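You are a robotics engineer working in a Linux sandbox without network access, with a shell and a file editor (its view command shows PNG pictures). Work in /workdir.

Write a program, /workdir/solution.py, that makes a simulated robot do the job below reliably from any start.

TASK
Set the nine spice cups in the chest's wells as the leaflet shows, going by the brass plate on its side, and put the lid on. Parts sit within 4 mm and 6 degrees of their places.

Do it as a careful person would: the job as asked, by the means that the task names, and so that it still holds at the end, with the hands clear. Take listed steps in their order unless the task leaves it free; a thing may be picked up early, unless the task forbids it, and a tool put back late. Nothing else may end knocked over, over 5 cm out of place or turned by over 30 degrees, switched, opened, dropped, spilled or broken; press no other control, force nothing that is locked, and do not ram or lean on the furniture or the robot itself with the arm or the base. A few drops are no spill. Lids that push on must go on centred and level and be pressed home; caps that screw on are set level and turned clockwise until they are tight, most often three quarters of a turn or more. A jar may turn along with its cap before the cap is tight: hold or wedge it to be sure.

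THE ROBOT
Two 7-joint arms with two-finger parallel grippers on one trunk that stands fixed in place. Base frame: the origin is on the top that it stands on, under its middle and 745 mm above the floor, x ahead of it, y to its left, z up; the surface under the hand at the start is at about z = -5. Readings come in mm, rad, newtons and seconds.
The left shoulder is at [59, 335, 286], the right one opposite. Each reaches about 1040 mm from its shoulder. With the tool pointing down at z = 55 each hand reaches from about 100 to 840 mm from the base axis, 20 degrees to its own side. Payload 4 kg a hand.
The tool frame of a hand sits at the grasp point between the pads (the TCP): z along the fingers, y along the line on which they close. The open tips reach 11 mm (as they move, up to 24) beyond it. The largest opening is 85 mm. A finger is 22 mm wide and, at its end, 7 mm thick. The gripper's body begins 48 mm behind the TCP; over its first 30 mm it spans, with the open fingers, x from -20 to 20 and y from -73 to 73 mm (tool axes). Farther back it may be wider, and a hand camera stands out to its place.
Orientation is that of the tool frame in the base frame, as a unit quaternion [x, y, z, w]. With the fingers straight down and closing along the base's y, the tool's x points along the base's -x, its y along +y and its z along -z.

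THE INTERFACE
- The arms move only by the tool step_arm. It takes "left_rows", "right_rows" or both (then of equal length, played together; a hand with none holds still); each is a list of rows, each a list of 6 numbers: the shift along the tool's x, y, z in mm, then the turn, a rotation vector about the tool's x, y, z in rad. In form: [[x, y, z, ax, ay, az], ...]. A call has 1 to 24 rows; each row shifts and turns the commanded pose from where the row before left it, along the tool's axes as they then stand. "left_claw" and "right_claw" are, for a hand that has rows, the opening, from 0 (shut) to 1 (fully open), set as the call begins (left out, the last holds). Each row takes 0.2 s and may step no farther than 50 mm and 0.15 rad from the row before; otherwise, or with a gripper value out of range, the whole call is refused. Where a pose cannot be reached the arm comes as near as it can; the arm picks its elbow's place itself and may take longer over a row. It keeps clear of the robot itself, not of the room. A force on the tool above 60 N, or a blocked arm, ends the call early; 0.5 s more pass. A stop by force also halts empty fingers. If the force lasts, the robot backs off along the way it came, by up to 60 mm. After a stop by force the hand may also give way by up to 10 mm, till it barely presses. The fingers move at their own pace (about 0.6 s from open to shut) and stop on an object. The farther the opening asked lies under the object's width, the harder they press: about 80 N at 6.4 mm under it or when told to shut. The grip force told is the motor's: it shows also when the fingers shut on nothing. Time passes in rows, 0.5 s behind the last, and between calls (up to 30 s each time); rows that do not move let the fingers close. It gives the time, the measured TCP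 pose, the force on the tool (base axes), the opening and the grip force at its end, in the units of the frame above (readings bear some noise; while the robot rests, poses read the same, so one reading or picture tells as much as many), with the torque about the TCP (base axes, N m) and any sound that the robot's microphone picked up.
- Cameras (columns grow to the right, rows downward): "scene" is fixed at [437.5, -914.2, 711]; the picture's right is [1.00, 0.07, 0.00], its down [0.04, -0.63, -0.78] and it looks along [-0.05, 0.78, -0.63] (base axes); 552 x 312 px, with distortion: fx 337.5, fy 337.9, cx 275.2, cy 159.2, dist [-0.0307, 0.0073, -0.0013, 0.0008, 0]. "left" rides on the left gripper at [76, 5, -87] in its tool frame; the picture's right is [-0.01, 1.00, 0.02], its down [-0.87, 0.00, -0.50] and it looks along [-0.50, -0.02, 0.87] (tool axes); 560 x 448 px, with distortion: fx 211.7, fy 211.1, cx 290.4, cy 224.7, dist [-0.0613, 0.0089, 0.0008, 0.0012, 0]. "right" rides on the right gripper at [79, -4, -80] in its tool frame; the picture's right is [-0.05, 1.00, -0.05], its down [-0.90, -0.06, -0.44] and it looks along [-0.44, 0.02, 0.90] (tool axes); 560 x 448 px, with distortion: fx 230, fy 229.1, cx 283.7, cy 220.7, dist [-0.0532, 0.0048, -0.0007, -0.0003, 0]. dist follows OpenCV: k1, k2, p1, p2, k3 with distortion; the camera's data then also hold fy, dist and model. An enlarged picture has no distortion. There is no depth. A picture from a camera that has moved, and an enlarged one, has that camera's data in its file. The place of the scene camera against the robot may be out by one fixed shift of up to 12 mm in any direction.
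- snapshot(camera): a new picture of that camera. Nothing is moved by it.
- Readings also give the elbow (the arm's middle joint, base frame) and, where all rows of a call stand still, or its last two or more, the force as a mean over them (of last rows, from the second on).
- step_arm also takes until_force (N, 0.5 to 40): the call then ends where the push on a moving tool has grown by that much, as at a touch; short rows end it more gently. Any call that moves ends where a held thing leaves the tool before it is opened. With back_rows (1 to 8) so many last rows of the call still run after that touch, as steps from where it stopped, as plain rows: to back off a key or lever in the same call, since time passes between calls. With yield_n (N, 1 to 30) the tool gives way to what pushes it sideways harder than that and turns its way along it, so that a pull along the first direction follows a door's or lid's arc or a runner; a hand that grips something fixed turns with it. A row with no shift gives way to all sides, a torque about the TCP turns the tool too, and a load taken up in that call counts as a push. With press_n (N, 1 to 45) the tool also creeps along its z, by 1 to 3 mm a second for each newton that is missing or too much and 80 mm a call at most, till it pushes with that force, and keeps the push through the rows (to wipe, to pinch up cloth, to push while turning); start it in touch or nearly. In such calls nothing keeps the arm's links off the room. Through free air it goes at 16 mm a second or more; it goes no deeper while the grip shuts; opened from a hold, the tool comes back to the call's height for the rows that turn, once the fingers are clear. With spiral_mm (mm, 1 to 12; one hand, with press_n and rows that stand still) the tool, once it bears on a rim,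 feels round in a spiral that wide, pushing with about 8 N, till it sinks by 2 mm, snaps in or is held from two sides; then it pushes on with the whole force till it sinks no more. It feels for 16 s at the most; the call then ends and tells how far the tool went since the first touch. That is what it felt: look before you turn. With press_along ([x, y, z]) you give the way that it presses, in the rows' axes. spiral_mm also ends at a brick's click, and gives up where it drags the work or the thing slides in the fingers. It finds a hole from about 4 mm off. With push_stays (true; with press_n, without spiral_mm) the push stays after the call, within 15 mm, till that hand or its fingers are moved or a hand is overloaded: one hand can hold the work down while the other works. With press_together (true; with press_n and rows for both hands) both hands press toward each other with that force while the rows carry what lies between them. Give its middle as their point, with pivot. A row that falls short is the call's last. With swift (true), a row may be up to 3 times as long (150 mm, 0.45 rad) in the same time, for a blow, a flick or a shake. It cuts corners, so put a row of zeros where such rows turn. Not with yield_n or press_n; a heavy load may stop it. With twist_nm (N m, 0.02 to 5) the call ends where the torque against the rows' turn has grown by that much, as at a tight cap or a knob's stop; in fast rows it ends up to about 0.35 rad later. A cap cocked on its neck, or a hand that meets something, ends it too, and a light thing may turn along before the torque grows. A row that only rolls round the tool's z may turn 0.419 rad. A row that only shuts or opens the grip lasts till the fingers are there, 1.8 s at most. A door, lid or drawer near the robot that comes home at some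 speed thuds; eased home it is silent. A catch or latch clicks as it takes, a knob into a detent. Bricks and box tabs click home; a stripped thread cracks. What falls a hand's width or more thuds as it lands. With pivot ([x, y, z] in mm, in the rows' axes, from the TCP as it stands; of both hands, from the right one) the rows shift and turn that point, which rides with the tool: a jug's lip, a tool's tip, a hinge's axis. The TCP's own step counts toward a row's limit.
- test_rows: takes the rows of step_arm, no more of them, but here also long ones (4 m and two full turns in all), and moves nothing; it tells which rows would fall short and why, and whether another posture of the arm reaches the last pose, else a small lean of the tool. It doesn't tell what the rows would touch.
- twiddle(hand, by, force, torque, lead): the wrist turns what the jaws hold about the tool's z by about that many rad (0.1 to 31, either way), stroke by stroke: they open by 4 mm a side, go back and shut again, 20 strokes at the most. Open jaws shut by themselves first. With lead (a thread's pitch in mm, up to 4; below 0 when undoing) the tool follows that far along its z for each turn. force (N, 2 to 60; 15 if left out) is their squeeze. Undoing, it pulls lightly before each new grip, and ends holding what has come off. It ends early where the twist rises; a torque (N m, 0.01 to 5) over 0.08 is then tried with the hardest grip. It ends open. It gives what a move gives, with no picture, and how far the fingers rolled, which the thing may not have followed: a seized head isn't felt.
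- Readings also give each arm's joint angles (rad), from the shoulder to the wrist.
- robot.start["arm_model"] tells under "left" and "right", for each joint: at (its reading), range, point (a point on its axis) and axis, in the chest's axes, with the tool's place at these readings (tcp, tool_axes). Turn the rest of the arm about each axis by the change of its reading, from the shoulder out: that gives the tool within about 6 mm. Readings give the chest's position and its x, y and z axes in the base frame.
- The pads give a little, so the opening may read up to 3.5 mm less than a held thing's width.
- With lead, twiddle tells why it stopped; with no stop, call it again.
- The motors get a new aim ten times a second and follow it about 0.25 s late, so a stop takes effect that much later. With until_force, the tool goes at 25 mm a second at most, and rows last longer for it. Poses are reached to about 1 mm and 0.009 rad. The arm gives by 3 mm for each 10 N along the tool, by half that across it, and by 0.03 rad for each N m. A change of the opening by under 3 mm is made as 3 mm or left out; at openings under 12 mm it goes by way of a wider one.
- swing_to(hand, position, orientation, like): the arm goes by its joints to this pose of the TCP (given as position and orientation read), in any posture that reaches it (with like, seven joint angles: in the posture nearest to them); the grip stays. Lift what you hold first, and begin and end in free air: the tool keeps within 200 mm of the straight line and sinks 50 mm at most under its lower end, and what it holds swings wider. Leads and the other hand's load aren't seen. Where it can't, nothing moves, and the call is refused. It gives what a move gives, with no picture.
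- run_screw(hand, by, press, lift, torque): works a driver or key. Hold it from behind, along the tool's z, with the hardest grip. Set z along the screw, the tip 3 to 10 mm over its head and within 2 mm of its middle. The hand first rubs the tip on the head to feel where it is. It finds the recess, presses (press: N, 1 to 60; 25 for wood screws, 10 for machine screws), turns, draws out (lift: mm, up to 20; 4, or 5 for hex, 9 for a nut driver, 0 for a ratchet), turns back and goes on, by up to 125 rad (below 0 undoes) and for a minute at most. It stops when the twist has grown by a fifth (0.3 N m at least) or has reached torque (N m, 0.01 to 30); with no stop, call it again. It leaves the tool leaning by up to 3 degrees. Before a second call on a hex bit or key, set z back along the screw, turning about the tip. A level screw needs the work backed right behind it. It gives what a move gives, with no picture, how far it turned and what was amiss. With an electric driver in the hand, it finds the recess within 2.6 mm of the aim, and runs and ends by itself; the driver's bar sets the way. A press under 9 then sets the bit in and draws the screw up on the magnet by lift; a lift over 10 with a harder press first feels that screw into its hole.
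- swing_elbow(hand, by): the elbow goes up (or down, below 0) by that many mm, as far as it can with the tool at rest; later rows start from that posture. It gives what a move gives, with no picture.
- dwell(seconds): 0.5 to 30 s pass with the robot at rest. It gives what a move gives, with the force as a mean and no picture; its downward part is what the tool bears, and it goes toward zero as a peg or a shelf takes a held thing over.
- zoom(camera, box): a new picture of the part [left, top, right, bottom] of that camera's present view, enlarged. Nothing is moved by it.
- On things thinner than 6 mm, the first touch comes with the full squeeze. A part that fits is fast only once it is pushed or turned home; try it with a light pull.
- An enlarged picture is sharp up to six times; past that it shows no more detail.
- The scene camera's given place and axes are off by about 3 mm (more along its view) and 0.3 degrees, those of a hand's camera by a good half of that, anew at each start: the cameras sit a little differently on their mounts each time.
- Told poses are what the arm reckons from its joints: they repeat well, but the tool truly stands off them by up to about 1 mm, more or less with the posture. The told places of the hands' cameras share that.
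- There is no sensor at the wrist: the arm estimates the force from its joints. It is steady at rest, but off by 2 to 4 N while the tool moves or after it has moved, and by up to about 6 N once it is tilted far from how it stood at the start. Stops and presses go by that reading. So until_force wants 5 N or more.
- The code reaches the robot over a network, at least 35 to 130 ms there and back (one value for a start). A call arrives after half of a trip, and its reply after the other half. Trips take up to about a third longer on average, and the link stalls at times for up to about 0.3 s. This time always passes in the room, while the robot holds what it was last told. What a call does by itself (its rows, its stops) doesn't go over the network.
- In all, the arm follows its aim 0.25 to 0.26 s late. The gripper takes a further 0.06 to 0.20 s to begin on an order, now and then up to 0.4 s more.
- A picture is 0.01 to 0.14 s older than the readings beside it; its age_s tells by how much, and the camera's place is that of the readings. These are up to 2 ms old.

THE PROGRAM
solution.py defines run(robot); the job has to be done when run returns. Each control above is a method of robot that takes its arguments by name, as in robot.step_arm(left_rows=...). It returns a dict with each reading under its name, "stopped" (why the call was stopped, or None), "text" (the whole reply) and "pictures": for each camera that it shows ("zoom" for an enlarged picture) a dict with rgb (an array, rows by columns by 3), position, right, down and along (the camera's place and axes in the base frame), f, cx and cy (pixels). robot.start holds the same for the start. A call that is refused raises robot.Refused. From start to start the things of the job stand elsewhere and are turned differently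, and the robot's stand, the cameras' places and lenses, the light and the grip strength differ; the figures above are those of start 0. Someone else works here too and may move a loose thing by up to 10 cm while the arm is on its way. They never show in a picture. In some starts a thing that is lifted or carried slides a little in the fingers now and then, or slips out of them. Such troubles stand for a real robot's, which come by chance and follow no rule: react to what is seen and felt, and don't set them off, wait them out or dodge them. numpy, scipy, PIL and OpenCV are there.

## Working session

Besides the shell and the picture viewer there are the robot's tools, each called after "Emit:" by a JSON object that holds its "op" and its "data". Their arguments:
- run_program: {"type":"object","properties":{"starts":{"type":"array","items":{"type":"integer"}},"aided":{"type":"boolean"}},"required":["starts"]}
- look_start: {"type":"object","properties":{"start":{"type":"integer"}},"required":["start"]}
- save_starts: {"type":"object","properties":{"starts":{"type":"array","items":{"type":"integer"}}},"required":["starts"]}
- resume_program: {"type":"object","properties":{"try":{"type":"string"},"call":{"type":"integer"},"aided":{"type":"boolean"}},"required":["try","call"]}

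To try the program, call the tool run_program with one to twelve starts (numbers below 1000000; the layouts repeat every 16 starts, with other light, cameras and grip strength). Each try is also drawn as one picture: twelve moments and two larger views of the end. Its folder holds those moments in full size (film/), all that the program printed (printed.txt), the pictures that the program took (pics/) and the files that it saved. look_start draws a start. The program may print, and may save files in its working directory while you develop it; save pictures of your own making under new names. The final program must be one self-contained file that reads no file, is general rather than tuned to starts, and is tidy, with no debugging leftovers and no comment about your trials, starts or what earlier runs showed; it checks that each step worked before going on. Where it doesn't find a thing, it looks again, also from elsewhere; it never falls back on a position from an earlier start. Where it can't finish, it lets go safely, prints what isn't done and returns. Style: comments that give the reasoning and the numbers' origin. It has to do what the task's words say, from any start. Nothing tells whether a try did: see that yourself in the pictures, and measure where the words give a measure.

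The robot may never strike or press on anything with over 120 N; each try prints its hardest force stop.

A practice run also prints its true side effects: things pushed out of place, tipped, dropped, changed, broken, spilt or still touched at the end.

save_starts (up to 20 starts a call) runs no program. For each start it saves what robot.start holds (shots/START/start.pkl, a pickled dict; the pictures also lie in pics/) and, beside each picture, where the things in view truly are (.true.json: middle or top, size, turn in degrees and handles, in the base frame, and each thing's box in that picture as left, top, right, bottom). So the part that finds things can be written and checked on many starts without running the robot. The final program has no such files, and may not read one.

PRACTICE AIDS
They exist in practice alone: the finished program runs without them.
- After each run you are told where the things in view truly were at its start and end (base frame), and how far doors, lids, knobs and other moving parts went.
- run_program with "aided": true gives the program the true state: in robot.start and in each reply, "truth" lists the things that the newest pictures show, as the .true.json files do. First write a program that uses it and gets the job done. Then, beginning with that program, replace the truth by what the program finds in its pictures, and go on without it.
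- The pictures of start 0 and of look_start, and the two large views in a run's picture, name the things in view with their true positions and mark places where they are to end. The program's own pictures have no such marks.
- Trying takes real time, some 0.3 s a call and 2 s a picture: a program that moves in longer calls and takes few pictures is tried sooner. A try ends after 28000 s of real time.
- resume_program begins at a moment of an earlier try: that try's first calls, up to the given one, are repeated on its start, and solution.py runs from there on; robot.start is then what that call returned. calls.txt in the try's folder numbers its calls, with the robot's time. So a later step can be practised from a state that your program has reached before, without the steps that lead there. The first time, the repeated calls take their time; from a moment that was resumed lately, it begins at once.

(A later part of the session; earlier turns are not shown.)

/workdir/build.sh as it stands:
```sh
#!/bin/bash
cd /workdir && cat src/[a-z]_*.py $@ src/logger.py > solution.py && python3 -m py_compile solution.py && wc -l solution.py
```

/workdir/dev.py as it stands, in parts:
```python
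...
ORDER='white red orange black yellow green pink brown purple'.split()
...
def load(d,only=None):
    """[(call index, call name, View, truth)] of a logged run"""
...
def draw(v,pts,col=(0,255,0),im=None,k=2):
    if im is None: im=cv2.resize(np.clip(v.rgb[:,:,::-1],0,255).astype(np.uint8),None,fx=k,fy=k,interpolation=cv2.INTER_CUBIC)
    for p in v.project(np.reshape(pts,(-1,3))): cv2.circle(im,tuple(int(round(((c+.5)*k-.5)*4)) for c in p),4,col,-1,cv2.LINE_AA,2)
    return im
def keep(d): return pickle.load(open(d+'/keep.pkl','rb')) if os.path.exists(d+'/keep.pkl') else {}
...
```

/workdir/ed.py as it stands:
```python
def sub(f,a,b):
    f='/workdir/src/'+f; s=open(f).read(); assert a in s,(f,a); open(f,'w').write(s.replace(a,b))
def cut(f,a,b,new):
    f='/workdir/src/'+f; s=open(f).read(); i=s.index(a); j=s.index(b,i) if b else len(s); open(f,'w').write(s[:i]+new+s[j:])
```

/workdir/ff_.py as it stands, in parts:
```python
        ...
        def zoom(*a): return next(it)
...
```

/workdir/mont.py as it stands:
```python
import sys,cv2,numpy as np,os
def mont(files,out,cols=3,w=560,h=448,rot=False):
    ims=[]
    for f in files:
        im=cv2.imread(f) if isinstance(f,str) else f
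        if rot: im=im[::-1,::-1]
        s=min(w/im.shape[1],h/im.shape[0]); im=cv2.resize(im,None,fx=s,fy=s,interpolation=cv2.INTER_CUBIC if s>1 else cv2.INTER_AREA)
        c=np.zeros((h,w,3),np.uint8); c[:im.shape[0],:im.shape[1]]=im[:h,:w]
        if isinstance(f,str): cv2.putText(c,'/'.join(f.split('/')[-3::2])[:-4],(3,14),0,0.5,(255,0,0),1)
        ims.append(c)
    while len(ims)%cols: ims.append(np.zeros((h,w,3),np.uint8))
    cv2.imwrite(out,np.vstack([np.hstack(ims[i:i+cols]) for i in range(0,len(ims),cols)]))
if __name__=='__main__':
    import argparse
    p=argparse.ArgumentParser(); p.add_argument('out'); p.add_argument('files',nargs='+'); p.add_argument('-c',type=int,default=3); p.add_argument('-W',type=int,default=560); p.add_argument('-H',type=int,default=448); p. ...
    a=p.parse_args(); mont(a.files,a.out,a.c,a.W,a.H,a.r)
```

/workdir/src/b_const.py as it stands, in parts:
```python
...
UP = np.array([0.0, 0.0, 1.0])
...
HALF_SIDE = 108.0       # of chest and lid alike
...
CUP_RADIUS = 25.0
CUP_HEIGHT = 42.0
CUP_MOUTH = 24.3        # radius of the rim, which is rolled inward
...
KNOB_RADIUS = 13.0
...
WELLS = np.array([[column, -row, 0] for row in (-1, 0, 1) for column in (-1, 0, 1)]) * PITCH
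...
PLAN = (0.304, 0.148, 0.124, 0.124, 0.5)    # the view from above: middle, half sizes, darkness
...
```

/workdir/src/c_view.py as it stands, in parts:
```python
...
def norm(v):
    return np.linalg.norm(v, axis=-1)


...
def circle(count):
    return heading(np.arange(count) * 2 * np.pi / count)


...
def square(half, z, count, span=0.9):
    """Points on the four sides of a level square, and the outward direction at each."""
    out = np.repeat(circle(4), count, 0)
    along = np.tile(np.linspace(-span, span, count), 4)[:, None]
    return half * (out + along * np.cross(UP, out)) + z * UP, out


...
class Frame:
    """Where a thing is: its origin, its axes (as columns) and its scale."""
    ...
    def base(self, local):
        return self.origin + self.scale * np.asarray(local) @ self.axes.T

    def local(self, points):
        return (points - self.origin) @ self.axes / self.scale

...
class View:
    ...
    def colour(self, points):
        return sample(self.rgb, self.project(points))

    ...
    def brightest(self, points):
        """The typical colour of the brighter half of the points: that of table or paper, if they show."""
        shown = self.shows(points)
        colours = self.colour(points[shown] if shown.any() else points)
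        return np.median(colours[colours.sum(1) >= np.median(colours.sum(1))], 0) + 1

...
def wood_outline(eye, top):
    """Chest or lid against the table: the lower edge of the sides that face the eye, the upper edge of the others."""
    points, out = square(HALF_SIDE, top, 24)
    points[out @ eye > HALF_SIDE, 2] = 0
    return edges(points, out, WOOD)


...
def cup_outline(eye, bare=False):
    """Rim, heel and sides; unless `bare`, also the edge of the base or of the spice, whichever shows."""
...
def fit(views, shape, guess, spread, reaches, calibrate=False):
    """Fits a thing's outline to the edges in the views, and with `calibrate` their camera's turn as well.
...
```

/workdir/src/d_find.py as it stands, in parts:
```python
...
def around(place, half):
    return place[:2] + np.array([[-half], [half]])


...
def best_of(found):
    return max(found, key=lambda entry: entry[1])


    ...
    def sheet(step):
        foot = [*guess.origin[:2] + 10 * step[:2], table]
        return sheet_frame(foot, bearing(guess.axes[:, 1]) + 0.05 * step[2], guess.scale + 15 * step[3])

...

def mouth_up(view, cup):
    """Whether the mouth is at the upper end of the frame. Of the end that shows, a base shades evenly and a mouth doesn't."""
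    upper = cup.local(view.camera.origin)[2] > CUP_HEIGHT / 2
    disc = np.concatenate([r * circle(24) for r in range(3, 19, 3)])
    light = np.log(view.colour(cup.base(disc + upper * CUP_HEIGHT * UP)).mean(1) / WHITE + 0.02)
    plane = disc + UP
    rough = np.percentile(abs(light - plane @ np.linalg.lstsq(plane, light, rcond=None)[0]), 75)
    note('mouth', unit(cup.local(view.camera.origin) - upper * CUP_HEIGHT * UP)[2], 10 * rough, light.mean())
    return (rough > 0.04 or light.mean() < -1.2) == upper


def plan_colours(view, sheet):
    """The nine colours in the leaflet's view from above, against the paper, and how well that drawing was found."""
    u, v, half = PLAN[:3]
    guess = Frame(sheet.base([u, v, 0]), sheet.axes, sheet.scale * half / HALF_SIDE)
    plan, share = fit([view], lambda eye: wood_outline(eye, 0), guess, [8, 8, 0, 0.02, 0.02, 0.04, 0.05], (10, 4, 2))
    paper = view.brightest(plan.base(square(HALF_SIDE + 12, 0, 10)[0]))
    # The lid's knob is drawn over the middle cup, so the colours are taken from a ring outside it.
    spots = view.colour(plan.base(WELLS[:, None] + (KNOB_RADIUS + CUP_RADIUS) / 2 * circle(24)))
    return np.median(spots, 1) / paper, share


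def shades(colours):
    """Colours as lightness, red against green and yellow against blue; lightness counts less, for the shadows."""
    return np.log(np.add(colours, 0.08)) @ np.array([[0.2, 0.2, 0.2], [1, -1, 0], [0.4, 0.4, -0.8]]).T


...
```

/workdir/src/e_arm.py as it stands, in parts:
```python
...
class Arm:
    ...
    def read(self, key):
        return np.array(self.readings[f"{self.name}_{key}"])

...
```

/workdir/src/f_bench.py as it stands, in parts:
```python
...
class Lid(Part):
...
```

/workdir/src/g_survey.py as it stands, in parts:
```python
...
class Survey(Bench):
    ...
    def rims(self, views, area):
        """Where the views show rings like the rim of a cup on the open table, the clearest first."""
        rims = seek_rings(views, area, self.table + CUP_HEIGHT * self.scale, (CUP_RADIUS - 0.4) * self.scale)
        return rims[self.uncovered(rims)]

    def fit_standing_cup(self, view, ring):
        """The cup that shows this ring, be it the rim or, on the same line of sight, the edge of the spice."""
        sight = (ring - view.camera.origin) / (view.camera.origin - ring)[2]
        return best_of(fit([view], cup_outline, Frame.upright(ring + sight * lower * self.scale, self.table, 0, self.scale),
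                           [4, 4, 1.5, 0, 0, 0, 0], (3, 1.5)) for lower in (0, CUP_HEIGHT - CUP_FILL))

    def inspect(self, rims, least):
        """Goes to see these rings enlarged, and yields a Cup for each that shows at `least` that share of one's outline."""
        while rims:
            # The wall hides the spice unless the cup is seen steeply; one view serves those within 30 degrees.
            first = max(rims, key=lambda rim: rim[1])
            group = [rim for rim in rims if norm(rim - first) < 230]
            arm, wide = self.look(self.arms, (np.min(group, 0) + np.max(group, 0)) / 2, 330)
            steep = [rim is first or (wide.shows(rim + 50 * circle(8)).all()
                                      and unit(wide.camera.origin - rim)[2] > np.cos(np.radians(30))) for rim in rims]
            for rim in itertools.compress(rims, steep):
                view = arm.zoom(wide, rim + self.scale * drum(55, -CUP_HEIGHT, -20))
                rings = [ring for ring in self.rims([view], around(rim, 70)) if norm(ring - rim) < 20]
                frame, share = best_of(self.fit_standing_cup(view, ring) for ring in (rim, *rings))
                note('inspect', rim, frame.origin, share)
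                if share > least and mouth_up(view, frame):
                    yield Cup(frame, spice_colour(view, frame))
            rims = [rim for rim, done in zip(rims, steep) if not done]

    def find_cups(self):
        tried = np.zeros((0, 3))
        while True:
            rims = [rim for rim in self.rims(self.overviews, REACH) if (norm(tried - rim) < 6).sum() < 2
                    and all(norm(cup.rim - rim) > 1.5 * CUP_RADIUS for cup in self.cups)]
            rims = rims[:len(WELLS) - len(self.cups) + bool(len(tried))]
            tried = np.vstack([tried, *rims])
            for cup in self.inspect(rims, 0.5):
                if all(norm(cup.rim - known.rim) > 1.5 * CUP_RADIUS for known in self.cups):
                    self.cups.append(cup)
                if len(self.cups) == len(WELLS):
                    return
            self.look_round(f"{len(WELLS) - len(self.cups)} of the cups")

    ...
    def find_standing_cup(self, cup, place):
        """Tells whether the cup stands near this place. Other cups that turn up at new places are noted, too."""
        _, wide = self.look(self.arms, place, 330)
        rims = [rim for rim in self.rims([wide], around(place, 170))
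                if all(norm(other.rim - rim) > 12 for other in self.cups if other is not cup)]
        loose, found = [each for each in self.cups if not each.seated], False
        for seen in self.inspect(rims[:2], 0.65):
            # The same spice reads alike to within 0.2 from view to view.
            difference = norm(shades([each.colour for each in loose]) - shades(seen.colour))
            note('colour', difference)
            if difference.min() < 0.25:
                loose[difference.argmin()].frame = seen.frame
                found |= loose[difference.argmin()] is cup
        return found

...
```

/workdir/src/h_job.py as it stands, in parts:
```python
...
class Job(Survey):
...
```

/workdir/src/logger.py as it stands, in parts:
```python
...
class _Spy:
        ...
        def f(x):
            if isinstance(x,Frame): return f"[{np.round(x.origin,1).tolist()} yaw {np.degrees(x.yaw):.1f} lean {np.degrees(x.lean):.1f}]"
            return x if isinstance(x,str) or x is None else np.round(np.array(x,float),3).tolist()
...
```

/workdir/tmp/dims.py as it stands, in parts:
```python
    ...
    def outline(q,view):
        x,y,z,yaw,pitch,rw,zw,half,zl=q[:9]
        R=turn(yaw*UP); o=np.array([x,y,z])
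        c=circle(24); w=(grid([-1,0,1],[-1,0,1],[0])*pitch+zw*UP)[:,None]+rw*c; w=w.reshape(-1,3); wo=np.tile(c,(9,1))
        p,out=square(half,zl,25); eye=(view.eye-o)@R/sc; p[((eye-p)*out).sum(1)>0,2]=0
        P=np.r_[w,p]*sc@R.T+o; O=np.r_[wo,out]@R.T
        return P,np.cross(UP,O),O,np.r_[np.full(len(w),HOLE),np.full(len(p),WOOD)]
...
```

Emit:
{"op": "run_program", "data": {"starts": [33,208,216,227,234,246], "aided": true}}

```text
start 33: the program ran to its end; ended at 422 s after 306 calls; force stops 0; side effects: none; picture: runs/021_start33/film.png
truly, at the start (base frame, mm): wooden spice chest middle [274.0, 234.0, 14.0], turned -75.0 degrees; yellow turmeric cup middle [89.0, 445.0, 21.0], turned -94.0 degrees; red chilli powder cup middle [380.0, 501.0, 21.0], turned 136.0 degrees; black mustard seed cup middle [333.0, 719.0, 21.0], turned -76.0 degrees; brown cumin cup middle [473.0, 609.0, 21.0], turned -128.0 degrees; white urad dal cup middle [226.0, 457.0, 21.0], turned -97.0 degrees; green cardamom cup middle [458.0, 518.0, 21.0], turned -86.0 degrees; orange masoor dal cup middle [452.0, 421.0, 21.0], turned -157.0 degrees; pink rock salt cup middle [330.0, 440.0, 21.0], turned -172.0 degrees; purple dried kokum cup middle [141.0, 629.0, 21.0], turned -128.0 degrees; spice chest lid middle [215.0, -106.0, 30.0], turned -54.0 degrees; leaflet middle [588.0, 226.0, 133.0], turned -96.0 degrees
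truly, at the end (base frame, mm): wooden spice chest middle [275.0, 234.0, 14.0], turned -75.0 degrees; yellow turmeric cup middle [276.0, 235.0, 28.0], turned -56.0 degrees; red chilli powder cup middle [343.0, 253.0, 28.0], turned -180.0 degrees; black mustard seed cup middle [259.0, 302.0, 28.0], turned -68.0 degrees; brown cumin cup middle [210.0, 216.0, 28.0], turned -54.0 degrees; white urad dal cup middle [325.0, 320.0, 28.0], turned -97.0 degrees; green cardamom cup middle [295.0, 167.0, 28.0], turned -101.0 degrees; orange masoor dal cup middle [361.0, 186.0, 28.0], turned -172.0 degrees; pink rock salt cup middle [191.0, 283.0, 28.0], turned 120.0 degrees; purple dried kokum cup middle [228.0, 150.0, 28.0], turned -128.0 degrees; spice chest lid middle [276.0, 234.0, 53.0], turned -75.0 degrees; leaflet middle [588.0, 226.0, 133.0], turned -96.0 degrees
survey t=97.1 chest [ 0.8 -0.  -2.1] yaw 0.1 cups [1.  0.1 0.9 1.5 0.4 0.9 1.  0.6 0.6]
The nine cups are in their wells and the lid is on.

start 208: the program ran to its end; ended at 440 s after 331 calls; force stops 0; side effects: none; picture: runs/021_start208/film.png
truly, at the start (base frame, mm): wooden spice chest middle [338.0, -205.0, 9.0], turned 64.0 degrees; yellow turmeric cup middle [265.0, 11.0, 16.0], turned -171.0 degrees; red chilli powder cup middle [337.0, 327.0, 16.0], turned 91.0 degrees; black mustard seed cup middle [91.0, 51.0, 16.0], turned -125.0 degrees; brown cumin cup middle [21.0, 162.0, 16.0], turned -131.0 degrees; white urad dal cup middle [272.0, 91.0, 16.0], turned 146.0 degrees; green cardamom cup middle [168.0, 163.0, 16.0], turned 150.0 degrees; orange masoor dal cup middle [371.0, 59.0, 16.0], turned 33.0 degrees; pink rock salt cup middle [397.0, 179.0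, 16.0], turned -69.0 degrees; purple dried kokum cup middle [181.0, -43.0, 16.0], turned -113.0 degrees; spice chest lid middle [510.0, -435.0, 24.0], turned -161.0 degrees; leaflet middle [650.0, -5.0, 131.0], turned -56.0 degrees
truly, at the end (base frame, mm): wooden spice chest middle [339.0, -208.0, 9.0], turned 64.0 degrees; yellow turmeric cup middle [338.0, -208.0, 21.0], turned -141.0 degrees; red chilli powder cup middle [283.0, -181.0, 21.0], turned 91.0 degrees; black mustard seed cup middle [312.0, -265.0, 21.0], turned -133.0 degrees; brown cumin cup middle [394.0, -233.0, 21.0], turned -26.0 degrees; white urad dal cup middle [256.0, -237.0, 21.0], turned 146.0 degrees; green cardamom cup middle [366.0, -151.0, 21.0], turned 150.0 degrees; orange masoor dal cup middle [309.0, -125.0, 21.0], turned 32.0 degrees; pink rock salt cup middle [369.0, -290.0, 21.0], turned -23.0 degrees; purple dried kokum cup middle [422.0, -177.0, 21.0], turned -83.0 degrees; spice chest lid middle [338.0, -207.0, 44.0], turned 155.0 degrees
survey t=95.4 chest [-0.9 -0.1  0. ] yaw -0.2 cups [1.5 1.1 1.4 0.9 1.5 0.3 1.  0.7 0.5]
The nine cups are in their wells and the lid is on.

start 216: the program ran to its end; ended at 358 s after 286 calls; force stops 0; side effects: none; picture: runs/021_start216/film.png
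truly, at the start (base frame, mm): wooden spice chest middle [297.0, -256.0, 7.0], turned -2.0 degrees; yellow turmeric cup middle [341.0, 3.0, 14.0], turned -74.0 degrees; red chilli powder cup middle [280.0, -70.0, 14.0], turned -113.0 degrees; black mustard seed cup middle [149.0, -42.0, 14.0], turned -155.0 degrees; brown cumin cup middle [69.0, 156.0, 14.0], turned -71.0 degrees; white urad dal cup middle [568.0, 34.0, 14.0], turned 50.0 degrees; green cardamom cup middle [236.0, 41.0, 14.0], turned -157.0 degrees; orange masoor dal cup middle [449.0, 10.0, 14.0], turned 168.0 degrees; pink rock salt cup middle [357.0, 95.0, 14.0], turned 11.0 degrees; purple dried kokum cup middle [424.0, -63.0, 14.0], turned -104.0 degrees; spice chest lid middle [282.0, -569.0, 22.0], turned -100.0 degrees; leaflet middle [605.0, -252.0, 128.0], turned -95.0 degrees
truly, at the end (base frame, mm): wooden spice chest middle [297.0, -256.0, 7.0], turned -2.0 degrees; yellow turmeric cup middle [298.0, -255.0, 20.0], turned -29.0 degrees; red chilli powder cup middle [299.0, -191.0, 20.0], turned -113.0 degrees; black mustard seed cup middle [233.0, -254.0, 20.0], turned -118.0 degrees; brown cumin cup middle [296.0, -319.0, 20.0], turned -41.0 degrees; white urad dal cup middle [235.0, -190.0, 20.0], turned 51.0 degrees; green cardamom cup middle [361.0, -257.0, 20.0], turned -156.0 degrees; orange masoor dal cup middle [362.0, -194.0, 20.0], turned 139.0 degrees; pink rock salt cup middle [231.0, -318.0, 20.0], turned 4.0 degrees; purple dried kokum cup middle [360.0, -321.0, 20.0], turned -97.0 degrees; spice chest lid middle [298.0, -256.0, 43.0], turned -92.0 degrees
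survey t=70.2 chest [ 0.2  1.8 -1.1] yaw -0.4 cups [1.1 1.4 1.5 1.5 2.1 0.9 2.1 1.  2.1]
The nine cups are in their wells and the lid is on.

start 227: the program ran to its end; ended at 390 s after 326 calls; force stops 0; side effects: none; picture: runs/021_start227/film.png
truly, at the start (base frame, mm): wooden spice chest middle [312.0, 153.0, 11.0], turned -7.0 degrees; yellow turmeric cup middle [436.0, 538.0, 17.0], turned 56.0 degrees; red chilli powder cup middle [389.0, 435.0, 17.0], turned -7.0 degrees; black mustard seed cup middle [614.0, 534.0, 17.0], turned -98.0 degrees; brown cumin cup middle [530.0, 326.0, 17.0], turned -134.0 degrees; white urad dal cup middle [481.0, 399.0, 17.0], turned -61.0 degrees; green cardamom cup middle [460.0, 322.0, 17.0], turned 10.0 degrees; orange masoor dal cup middle [353.0, 331.0, 17.0], turned 64.0 degrees; pink rock salt cup middle [268.0, 518.0, 17.0], turned -76.0 degrees; purple dried kokum cup middle [243.0, 386.0, 17.0], turned -1.0 degrees; spice chest lid middle [197.0, -121.0, 26.0], turned 43.0 degrees; leaflet middle [653.0, 88.0, 138.0], turned -101.0 degrees
truly, at the end (base frame, mm): wooden spice chest middle [313.0, 154.0, 11.0], turned -7.0 degrees; yellow turmeric cup middle [313.0, 155.0, 23.0], turned 49.0 degrees; red chilli powder cup middle [320.0, 218.0, 23.0], turned -7.0 degrees; black mustard seed cup middle [251.0, 163.0, 23.0], turned -60.0 degrees; brown cumin cup middle [306.0, 92.0, 23.0], turned -135.0 degrees; white urad dal cup middle [258.0, 224.0, 23.0], turned -31.0 degrees; green cardamom cup middle [375.0, 148.0, 23.0], turned 17.0 degrees; orange masoor dal cup middle [383.0, 210.0, 23.0], turned 64.0 degrees; pink rock salt cup middle [243.0, 100.0, 23.0],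 turned -29.0 degrees; purple dried kokum cup middle [368.0, 86.0, 23.0], turned -46.0 degrees; spice chest lid middle [314.0, 154.0, 46.0], turned 83.0 degrees; leaflet middle [653.0, 88.0, 138.0], turned -101.0 degrees
survey t=92.0 chest [ 0.3  0.2 -1.7] yaw 0.0 cups [2.1 0.4 0.6 0.7 0.4 0.5 2.1 1.2 0.6]
Trouble with cup 7: it slipped out of the fingers.
Trouble with cup 8: the fingers did not close on it.
The nine cups are in their wells and the lid is on.

start 234: the program ran to its end; ended at 360 s after 291 calls; force stops 0; side effects: none; picture: runs/021_start234/film.png
truly, at the start (base frame, mm): wooden spice chest middle [360.0, -91.0, 14.0], turned -89.0 degrees; yellow turmeric cup middle [570.0, 169.0, 21.0], turned 131.0 degrees; red chilli powder cup middle [273.0, 206.0, 21.0], turned 172.0 degrees; black mustard seed cup middle [447.0, 81.0, 21.0], turned -149.0 degrees; brown cumin cup middle [120.0, 66.0, 21.0], turned 18.0 degrees; white urad dal cup middle [308.0, 71.0, 21.0], turned -156.0 degrees; green cardamom cup middle [322.0, 299.0, 21.0], turned -113.0 degrees; orange masoor dal cup middle [414.0, 332.0, 21.0], turned 54.0 degrees; pink rock salt cup middle [57.0, 201.0, 21.0], turned -20.0 degrees; purple dried kokum cup middle [416.0, 215.0, 21.0], turned -70.0 degrees; spice chest lid middle [341.0, -399.0, 29.0], turned 143.0 degrees; leaflet middle [646.0, -150.0, 136.0], turned -88.0 degrees
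truly, at the end (base frame, mm): wooden spice chest middle [360.0, -91.0, 14.0], turned -89.0 degrees; yellow turmeric cup middle [362.0, -92.0, 27.0], turned 93.0 degrees; red chilli powder cup middle [426.0, -90.0, 27.0], turned 142.0 degrees; black mustard seed cup middle [360.0, -26.0, 27.0], turned 158.0 degrees; brown cumin cup middle [297.0, -91.0, 27.0], turned -26.0 degrees; white urad dal cup middle [424.0, -24.0, 27.0], turned -156.0 degrees; green cardamom cup middle [362.0, -155.0, 27.0], turned -114.0 degrees; orange masoor dal cup middle [427.0, -154.0, 27.0], turned 2.0 degrees; pink rock salt cup middle [296.0, -27.0, 27.0], turned 17.0 degrees; purple dried kokum cup middle [298.0, -157.0, 27.0], turned -77.0 degrees; spice chest lid middle [362.0, -90.0, 50.0], turned 91.0 degrees
survey t=76.8 chest [ 0.2 -0.3 -1.4] yaw -0.0 cups [1.4 1.8 1.2 0.6 0.6 0.8 1.  1.2 0.6]
Trouble with the lid: it is no longer where it was.
The nine cups are in their wells and the lid is on.

start 246: the program ran to its end; ended at 395 s after 325 calls; force stops 0; side effects: none; picture: runs/021_start246/film.png
truly, at the start (base frame, mm): wooden spice chest middle [424.0, -52.0, 4.0], turned -173.0 degrees; yellow turmeric cup middle [353.0, 162.0, 12.0], turned 69.0 degrees; red chilli powder cup middle [418.0, 232.0, 12.0], turned 81.0 degrees; black mustard seed cup middle [248.0, 176.0, 12.0], turned -69.0 degrees; brown cumin cup middle [338.0, 232.0, 12.0], turned -30.0 degrees; white urad dal cup middle [102.0, 192.0, 12.0], turned -18.0 degrees; green cardamom cup middle [342.0, 367.0, 12.0], turned -61.0 degrees; orange masoor dal cup middle [245.0, 298.0, 12.0], turned -12.0 degrees; pink rock salt cup middle [228.0, -41.0, 12.0],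 turned -76.0 degrees; purple dried kokum cup middle [510.0, 260.0, 12.0], turned -175.0 degrees; spice chest lid middle [391.0, -363.0, 20.0], turned 76.0 degrees; leaflet middle [678.0, -34.0, 123.0], turned -77.0 degrees
truly, at the end (base frame, mm): wooden spice chest middle [425.0, -52.0, 4.0], turned -173.0 degrees; yellow turmeric cup middle [426.0, -53.0, 18.0], turned 102.0 degrees; red chilli powder cup middle [433.0, -118.0, 18.0], turned 81.0 degrees; black mustard seed cup middle [491.0, -46.0, 18.0], turned -107.0 degrees; brown cumin cup middle [418.0, 11.0, 18.0], turned 0.0 degrees; white urad dal cup middle [498.0, -110.0, 18.0], turned -18.0 degrees; green cardamom cup middle [361.0, -61.0, 18.0], turned -62.0 degrees; orange masoor dal cup middle [369.0, -125.0, 18.0], turned -72.0 degrees; pink rock salt cup middle [482.0, 19.0, 18.0], turned -79.0 degrees; purple dried kokum cup middle [353.0, 4.0, 18.0], turned 170.0 degrees; spice chest lid middle [426.0, -53.0, 42.0], turned 97.0 degrees
survey t=71.1 chest [-0.  -0.8 -2.1] yaw -0.3 cups [1.5 0.5 1.5 1.2 0.8 0.9 1.1 0.6 0.2]
Trouble with cup 7: it is no longer where it was.
The nine cups are in their wells and the lid is on.
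```

```bash
cd /workdir && cat > margins.py <<'E'
from dev import *
def pairing(K):
    drawn, real = ((e - e.mean(0)) / e.std(0) for e in (shades(K['plan']), shades([c[1] for c in K['cups']])))
    C=norm(drawn[:,None]-real)**2; base=np.trace(C); out=[]
    for k in range(9):
        D=C.copy(); D[k,k]=99; r,c=linear_sum_assignment(D); out.append((D[r,c].sum()-base,'/'.join(ORDER[i][:3] for i in range(9) if c[i]!=i)))
    return '%.1f+%.2f %s'%(base,*min(out))
for d in sys.argv[1:]:
    txt=open(d+'/log.txt').read(); o=[d.split('_start')[1]]
    def vals(k): return sorted(float(x) for x in re.findall(r'# %s .* ([\d.]+)\n'%k,txt))
    for k in ('pads','plan','inspect','hover','part','chest','seated','lid'):
        v=vals(k) if k!='plan' else [float(x) for x in re.findall(r'# plan ([\d.]+)\n',txt)]
        o.append(k[:4]+' '+','.join('%d'%(100*x) for x in v[:2]))
    o.append('coarse '+','.join('%d'%(100*float(x)) for x in re.findall(r'# coarse (.*)',txt)[-1].split()))
    m=re.search(r'# chest .*\] [\d.]+ ([\d.]+) (\[.*?\])',txt)
    if m: b=sorted(eval(m[2])); o.append('cal %d brass %.2f/%.2f'%(100*float(m[1]),b[-1],b[-2]))
    K=keep(d)
    if K.get('plan') is not None: o.append(pairing(K))
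    mo=[tuple(map(float,x.split())) for x in re.findall(r'# mouth (.*)',txt)]
    if mo: o.append('mouth %.2f'%min(x[1] for x in mo if x[2]>-1.2))
    print(' '.join(o))
E
python3 margins.py runs/021* runs/017_start32 runs/012* runs/011_start1[456] runs/010* 2>&1; grep -B4 'no longer' runs/021_start234/log.txt | grep '^#'; grep '^# lid' -A1 runs/021_start234/log.txt
```

```text
208 pads 95,97 plan 100 insp 51,79 hove 77,87 part 83,93 ches 69,70 seat 85,94 lid 98 coarse 90,84,80 cal 95 brass 0.39/0.01 0.4+2.04 whi/pin mouth 1.24
216 pads 86,97 plan 100 insp 82,87 hove 76,92 part 82,83 ches 73,78 seat 81,90 lid 99 coarse 93,60,81 cal 99 brass 0.36/0.01 0.5+2.07 whi/pin mouth 1.03
227 pads 97,98 plan 100 insp 0,37 hove 89,92 part 92,94 ches 76,85 seat 92,96 lid 96 coarse 91,74,79 cal 98 brass 0.37/0.02 0.2+2.54 whi/pin mouth 1.19
234 pads 90,93 plan 100 insp 74,84 hove 0,80 part 85,89 ches 73,77 seat 85,94 lid 97,99 coarse 94,75,81 cal 96 brass 0.26/0.01 0.3+1.52 whi/pin mouth 1.29
246 pads 93,98 plan 100 insp 0,75 hove 15,83 part 84,85 ches 51,78 seat 84,93 lid 100 coarse 94,75,81 cal 99 brass 0.35/0.01 1.4+1.20 whi/pin mouth 1.31
33 pads 95,97 plan 100 insp 43,85 hove 86,92 part 93,96 ches 77,78 seat 92,94 lid 99 coarse 89,70,80 cal 99 brass 0.37/0.01 0.3+2.40 whi/pin mouth 1.56
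32 pads 98,99 plan 100 insp 11,27 hove 83,84 part 89,92 ches 14,18 seat 88,97 lid 100 coarse 65,60,81 cal 99 brass 0.41/0.01 0.3+1.72 whi/pin mouth 1.42
18 pads 88,88 plan 100 insp 71,75 hove 76,87 part 78,83 ches 52,57 seat 74,92 lid 100 coarse 64,48,80 cal 91 brass 0.40/0.01 0.2+2.41 whi/pin
19 pads 67,91 plan 100 insp 11,65 hove 15,73 part 80,83 ches 50,53 seat 77,86 lid 100 coarse 70,58,75 cal 89 brass 0.34/0.01 0.3+2.03 whi/pin
21 pads 87,91 plan 100 insp 12,66 hove 78,88 part 79,83 ches 42,44 seat 72,86 lid 100 coarse 59,41,74 cal 95 brass 0.21/0.01 0.5+2.41 whi/pin
22 pads 90,95 plan 100 insp 0,8 hove  part  ches  seat  lid  coarse 83,45,82 cal 89 brass 0.33/0.01
23 pads 80,97 plan 100 insp 80,83 hove 84,85 part 87,88 ches 61,63 seat 79,90 lid 100 coarse 82,60,80 cal 97 brass 0.37/0.01 0.3+2.08 whi/pin
24 pads 86,96 plan 100 insp 71,83 hove 78,82 part 83,83 ches 58,59 seat 77,89 lid  coarse 80,43,82 cal 95 brass 0.35/0.01 0.5+2.61 whi/pin
14 pads 88,97 plan 100 insp 78,80 hove 81,90 part 97,98 ches 58,62 seat 91,93 lid  coarse 90,65,68 cal 97 brass 0.28/0.01 0.2+2.25 whi/pin
15 pads 96,97 plan 100 insp 14,67 hove 81,86 part 92,97 ches 81,86 seat 95,95 lid  coarse 77,38,81 cal 92 brass 0.36/0.01 0.2+2.33 whi/pin
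16 pads 92,95 plan 100 insp 80,84 hove 80,82 part 98,100 ches 76,81 seat 95,98 lid  coarse 63,65,83 cal 93 brass 0.41/0.01 0.3+2.01 whi/pin
10 pads 82,90 plan 100 insp 47,47 hove 51,79 part 74,76 ches 66,69 seat  lid  coarse 80,54,72 cal 92 brass 0.37/0.01 0.3+1.94 whi/pin
11 pads 91,96 plan 100 insp 70,77 hove 76,79 part 72,78 ches 59,69 seat  lid 99 coarse 80,67,85 cal 92 brass 0.31/0.00 0.5+2.21 whi/pin
12 pads 84,94 plan 100 insp 22,24 hove 85,88 part 75,78 ches 64,67 seat  lid  coarse 76,55,77 cal 94 brass 0.17/0.01 1.6+1.19 whi/pin
13 pads 85,92 plan 100 insp 68,73 hove 80,84 part 80,80 ches 71,71 seat  lid 90,99 coarse 93,66,82 cal 96 brass 0.46/0.01 0.3+1.91 whi/pin
# hover [[339.9, -399.2, 0.2] yaw 52.9 lean 0.0] [0.0, 0.0, 0.0] 0.0
#    err lid [92.9, -10.2, 0.5] yaw -0.1 tilt 0.0
# SETBACK it is no longer where it was
# lid [[339.9, -399.2, 0.2] yaw 52.9 lean 0.0] 0.998
#    err lid [-1.1, -0.2, 0.5] yaw -0.1 tilt 0.0
--
# lid [[246.1, -389.1, -0.1] yaw 52.7 lean 0.0] 0.977
#    err lid [-0.9, -0.1, 0.2] yaw -0.3 tilt 0.0
```

```bash
cd /workdir && cat > tmp/t.py <<'E'
from dev import *
for d in ('runs/021_start246','runs/010_start12','runs/021_start234','runs/021_start227'):
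    K=keep(d); print(d); print(np.hstack([K['plan'],[c[1] for c in K['cups']]])[[0,3,6,7,8]])
ims=[]
for d,lo in (('runs/021_start208',.7),('runs/021_start33',.7),('runs/021_start227',.7),('runs/021_start246',None),('runs/010_start12',None)):
    n=0; K=keep(d)
    for l in open(d+'/log.txt'):
        m=re.match(r'(\d+) ',l)
        if m: n=int(m[1])
        m=re.match(r'# inspect (\[.*?\]) (\[.*?\]) ([\d.]+)',l)
        if m and (float(m[3])<lo if lo else norm(np.array(eval(m[2]))-K['cups'][0][0])<3):
            v=load(d,(n,n))[-1][2]; f=Frame(eval(m[2]),np.eye(3),K['scale']); print(d,n,l.strip())
            ims.append(cv2.resize(draw(v,f.base(cup_outline(f.local(v.camera.origin))[:,:3]),k=1),(390,312)))
ims+=[ims[0]*0]*(-len(ims)%4)
cv2.imwrite('tmp/a.png',np.vstack([np.hstack(ims[i:i+4]) for i in range(0,len(ims),4)]))
E
python3 - < tmp/t.py; grep -E -A3 '^# chest .* 0\.5[0-9]*$' runs/021_start246/log.txt
```

```text
runs/021_start246
[[0.81 0.79 0.72 0.98 0.97 0.93]
 [0.37 0.35 0.34 0.31 0.3  0.3 ]
 [0.92 0.77 0.77 0.98 0.76 0.78]
 [0.6  0.51 0.42 0.54 0.41 0.33]
 [0.52 0.41 0.51 0.46 0.33 0.48]]
runs/010_start12
[[0.81 0.79 0.7  0.97 0.97 0.92]
 [0.37 0.34 0.33 0.29 0.28 0.27]
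 [0.93 0.78 0.77 0.92 0.72 0.74]
 [0.62 0.52 0.43 0.54 0.42 0.34]
 [0.52 0.41 0.51 0.42 0.31 0.45]]
runs/021_start234
[[0.85 0.84 0.8  0.91 0.89 0.88]
 [0.39 0.37 0.36 0.29 0.28 0.29]
 [0.88 0.73 0.74 0.87 0.71 0.74]
 [0.59 0.5  0.41 0.51 0.4  0.32]
 [0.51 0.4  0.52 0.41 0.3  0.44]]
runs/021_start227
[[0.86 0.85 0.76 1.13 1.13 1.03]
 [0.37 0.35 0.34 0.33 0.32 0.31]
 [0.88 0.69 0.65 1.09 0.81 0.78]
 [0.56 0.46 0.35 0.58 0.44 0.32]
 [0.49 0.37 0.47 0.5  0.33 0.48]]
runs/021_start208 38 # inspect [68.0, 180.0, 35.62] [49.172, 170.529, -5.808] 0.512
runs/021_start33 36 # inspect [366.0, 680.0, 42.424] [364.485, 701.155, -3.606] 0.439
runs/021_start227 44 # inspect [822.0, 242.0, 36.471] [822.0, 242.0, -4.663] 0.0
runs/021_start227 207 # inspect [310.572, 385.754, 36.471] [311.755, 384.624, -4.731] 0.375
runs/021_start227 247 # inspect [624.445, 235.292, 36.471] [629.15, 234.251, -4.232] 0.46
runs/021_start246 43 # inspect [100.0, 194.0, 30.962] [100.516, 192.216, -11.679] 0.902
runs/010_start12 39 # inspect [432.0, 92.0, 34.865] [434.012, 91.383, -9.166] 0.833
runs/010_start12 112 # inspect [433.874, 89.068, 34.865] [434.082, 89.324, -9.037] 0.612
# chest [[421.2, -52.9, -9.9] yaw -173.3 lean 0.0] [-2.483, -0.282, 0.0] 0.515
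#    err chest [-2.8, -0.9, 0.4] yaw -0.3 tilt 0.0
# seated [[496.8, -110.7, -3.3] yaw -0.3 lean 0.0] [2.676, -0.365, 0.426] 0.953
#    err white [-1.2, -0.7, 0.2] yaw  tilt 0.0
```

View /workdir/tmp/a.png

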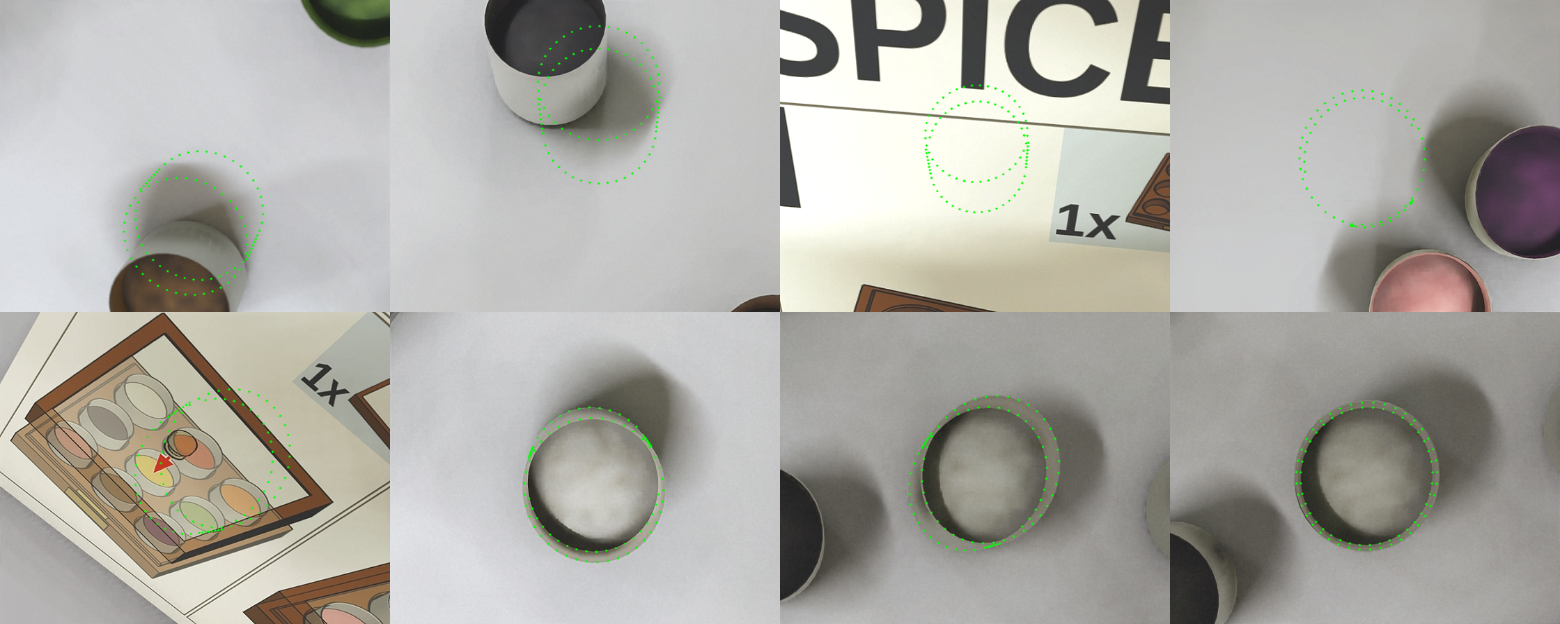

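```bash
cd /workdir && cat > insp.py <<'E'
from dev import *
def inspections():
    seen={}
    for d in sorted(glob.glob('runs/*/keep.pkl')): seen[d.split('_start')[1]+('i' if 'INJECTED' in open(d[:-9]+'/log.txt').read() else '')]=d[:-9]
    for d in seen.values():
        K=keep(d); n=0; E=[]
        for l in open(d+'/log.txt'):
            m=re.match(r'(\d+) ',l)
            if m: n=int(m[1])
            m=re.match(r'# inspect (\[.*?\]) ',l)
            if m: E.append((n,np.array(eval(m[1]))))
        if not E: continue
        log=pickle.load(open(d+'/log.pkl','rb'))
        class R: start=log[0][2]
        J=Job(R); J.table,J.scale=K['table'],K['scale']; J.chest,J.sheet,J.lid=Frame(*K['chest']),Frame(*K['sheet']),Lid(Frame(*K['lid']))
        for n,rim in E[:30]:
            _,_,v,T=load(d,(n,n))[-1]
            yield d,n,J,v,rim,T
E
cat > tmp/t.py <<'E'
from insp import *
for d in ('runs/021_start246','runs/010_start12','runs/021_start234'):
    K=keep(d); print(d); print(np.hstack([K['plan'],[c[1] for c in K['cups']]])[[1,2,4,5]])
R=[]
for d,n,J,view,rim,T in inspections():
    rings = [ring for ring in J.rims([view], around(rim, 70)) if norm(ring - rim) < 20]
    frame, share = best_of(J.fit_standing_cup(view, ring) for ring in (rim, *rings))
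    e,name=min((norm(frame.base(21*UP)-T[k]['centre'])+T[k]['tilt'],k) for k in ORDER if k in T)
    ring=circle(40); rr=np.arange(22.5,26.6,.25)
    P=np.log(view.colour(frame.base(rr[:,None,None]*ring+CUP_HEIGHT*UP))+25); st=norm(P[4:]-P[:-4]).max(0)
    R.append((d[5:],n,name,e,share,np.percentile(st,25),mouth_up(view,frame)))
pickle.dump(R,open('tmp/insp.pkl','wb'))
tr=[r for r in R if r[3]<5]; fa=[r for r in R if r[3]>=5]; print(len(tr),len(fa))
f=lambda r:'%s %d %s e%.0f sh %.2f st %.3f %s'%r
for r in sorted(tr,key=lambda r:r[4])[:7]: print('T',f(r))
for r in sorted(fa,key=lambda r:-r[4])[:9]: print('F',f(r))
for r in sorted(tr,key=lambda r:r[5])[:5]: print('T',f(r))
for r in sorted(fa,key=lambda r:-r[5])[:5]: print('F',f(r))
print('mouth fails',[f(r) for r in tr if not r[6]])
E
timeout 570 python3 - < tmp/t.py
```

```text
runs/021_start246
[[0.63 0.35 0.32 0.79 0.32 0.33]
 [0.67 0.44 0.32 0.94 0.54 0.35]
 [0.83 0.69 0.39 1.   0.81 0.34]
 [0.54 0.59 0.41 0.55 0.65 0.38]]
runs/010_start12
[[0.63 0.33 0.32 0.69 0.3  0.31]
 [0.7  0.44 0.33 0.9  0.54 0.37]
 [0.87 0.71 0.39 0.92 0.72 0.36]
 [0.56 0.61 0.41 0.55 0.63 0.38]]
runs/021_start234
[[0.73 0.39 0.36 0.72 0.33 0.31]
 [0.85 0.56 0.41 0.88 0.53 0.35]
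 [0.89 0.75 0.39 0.91 0.74 0.35]
 [0.61 0.67 0.46 0.51 0.6  0.38]]Traceback (most recent call last):
  File "<stdin>", line 5, in <module>
  File "/workdir/insp.py", line 15, in inspections
    J=Job(R); J.table,J.scale=K['table'],K['scale']; J.chest,J.sheet,J.lid=Frame(*K['chest']),Frame(*K['sheet']),Lid(Frame(*K['lid']))
                              ~^^^^^^^^^
KeyError: 'table'
```

```bash
cd /workdir && sed -i "s/        if not E: continue/        if not E or 'sheet' not in K: continue/" insp.py && sed -i '2,3d' tmp/t.py && timeout 500 python3 - < tmp/t.py; cat > tmp/u.py <<'E'
from dev import *
ims=[]
for d in ('runs/021_start246','runs/010_start12','runs/021_start234'):
    K=keep(d); txt=open(d+'/log.txt').read(); n=int(re.search(r'\n(\d+) zoom[^\n]*\n( +>[^\n]*\n)*# plan [\d.]+\n',txt)[1]); view=load(d,(n,n))[-1][2]; sheet=Frame(*K['sheet'])
    u, v, half = PLAN[:3]
    guess = Frame(sheet.base([u, v, 0]), sheet.axes, sheet.scale * half / HALF_SIDE)
    plan, share = fit([view], lambda eye: wood_outline(eye, 0), guess, [8, 8, 0, 0.02, 0.02, 0.04, 0.05], (10, 4, 2))
    im=draw(view,plan.base(WELLS[:, None] + (KNOB_RADIUS + CUP_RADIUS) / 2 * circle(24)),k=1); ims.append(draw(view,plan.base(square(HALF_SIDE + 12, 0, 10)[0]),im=im,k=1))
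cv2.imwrite('tmp/a.png',np.hstack(ims))
E
python3 - < tmp/u.py
```

```text
255 100
T 013_start22 39 black e2 sh 0.65 st 1.363 True
T 014_start28 38 black e2 sh 0.67 st 1.335 True
T 010_start12 37 black e3 sh 0.72 st 1.471 True
T 011_start15 40 black e2 sh 0.73 st 1.115 True
T 021_start234 44 black e1 sh 0.75 st 1.381 True
T 010_start10 44 black e1 sh 0.75 st 1.436 True
T 010_start11 38 black e1 sh 0.75 st 1.489 True
F 010_start12 31 pink e5 sh 0.89 st 0.557 True
F 014_start25 201 purple e78 sh 0.71 st 0.180 False
F 016_start24 315 purple e70 sh 0.67 st 0.066 True
F 016_start24 295 purple e92 sh 0.62 st 0.052 True
F 014_start25 34 pink e35 sh 0.59 st 0.043 True
F 014_start25 185 purple e78 sh 0.55 st 0.080 False
F 014_start25 275 purple e75 sh 0.54 st 0.058 False
F 016_start26 114 white e180 sh 0.53 st 0.479 True
F 014_start25 219 white e294 sh 0.52 st 0.113 True
T 014_start28 39 white e1 sh 0.87 st 0.183 True
T 010_start10 39 white e2 sh 0.95 st 0.183 True
T 011_start14 34 white e2 sh 0.92 st 0.214 True
T 012_start21 33 white e2 sh 0.90 st 0.222 True
T 021_start234 36 white e2 sh 0.96 st 0.247 True
F 010_start12 31 pink e5 sh 0.89 st 0.557 True
F 016_start26 114 white e180 sh 0.53 st 0.479 True
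F 016_start26 192 red e166 sh 0.39 st 0.451 True
F 013_start22 355 pink e131 sh 0.42 st 0.365 True
F 014_start25 258 yellow e212 sh 0.42 st 0.292 True
mouth fails []
```

View /workdir/tmp/a.png

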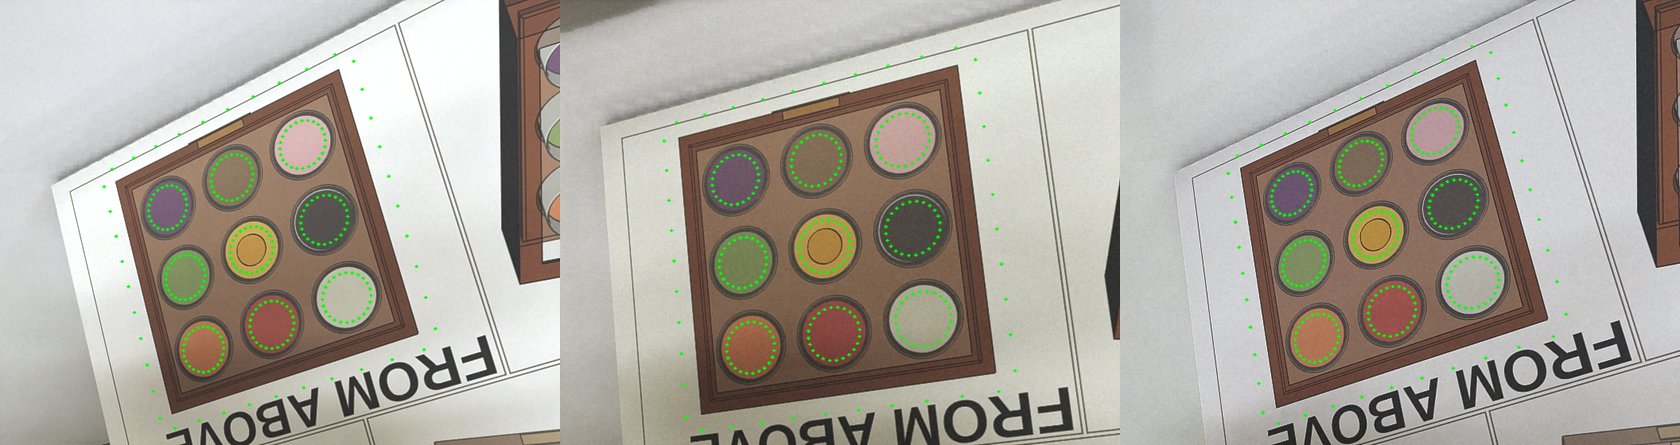

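```bash
cd /workdir && python3 - <<'E'
from ed import *
sub('d_find.py','''    paper = view.brightest(plan.base(square(HALF_SIDE + 12, 0, 10)[0]))
''','''    # The arm's shadow may lie across the drawing, so each well goes by the paper nearest to it.
    margin, out = square(HALF_SIDE, 0, 10)
    paper = np.max([view.colour(plan.base(margin + far * out)) for far in (4, 8, 12)], 0)
    nearness = norm(WELLS[:, None] - margin) ** -3
''')
sub('d_find.py','return np.median(spots, 1) / paper, share','return np.median(spots, 1) * nearness.sum(1, keepdims=True) / (nearness @ paper), share')
sub('d_find.py','''def mouth_up(view, cup):''','''def has_rim(view, cup):
    """Whether the colour steps by a tenth within 1 mm round most of the rim; a shadow's edge is softer."""
    radii = CUP_MOUTH + np.arange(-2, 2.1, 0.25)
    light = np.log(view.colour(cup.base(radii[:, None, None] * circle(40) + CUP_HEIGHT * UP)) + 25)
    return np.percentile(norm(light[4:] - light[:-4]).max(0), 25) > 0.1


def mouth_up(view, cup):''')
sub('g_survey.py','''    def inspect(self, rims, least):
        """Goes to see these rings enlarged, and yields a Cup for each that shows at `least` that share of one's outline."""''','''    def inspect(self, rims):
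        """Goes to see these rings enlarged, and yields a Cup for each that proves to be one standing there."""''')
sub('g_survey.py','if share > least and mouth_up','if share > 0.56 and has_rim(view, frame) and mouth_up')
sub('g_survey.py','self.inspect(rims, 0.5)','self.inspect(rims)')
sub('g_survey.py','self.inspect(rims[:2], 0.65)','self.inspect(rims[:2])')
E
cat > tmp/u.py <<'E'
from margins import *
for d in ['runs/010_start12']+glob.glob('runs/021*'):
    K=keep(d); txt=open(d+'/log.txt').read(); n=int(re.search(r'\n(\d+) zoom[^\n]*\n( +>[^\n]*\n)*# plan [\d.]+\n',txt)[1]); view=load(d,(n,n))[-1][2]; sheet=Frame(*K['sheet'])
    a=pairing(K); K['plan']=plan_colours(view,sheet)[0]; print(d,a,pairing(K))
E
python3 - < tmp/u.py; ./build.sh
```

```text
runs/010_start12 1.6+1.19 whi/pin 0.3+2.07 whi/pin
runs/021_start246 1.4+1.20 whi/pin 0.2+1.86 whi/pin
runs/021_start234 0.3+1.52 whi/pin 0.2+1.69 whi/pin
runs/021_start208 0.4+2.04 whi/pin 0.4+2.25 whi/pin
runs/021_start33 0.3+2.40 whi/pin 0.3+2.36 whi/pin
runs/021_start216 0.5+2.07 whi/pin 0.4+1.86 whi/pin
runs/021_start227 0.2+2.54 whi/pin 0.2+2.75 whi/pin
1598 solution.py
```

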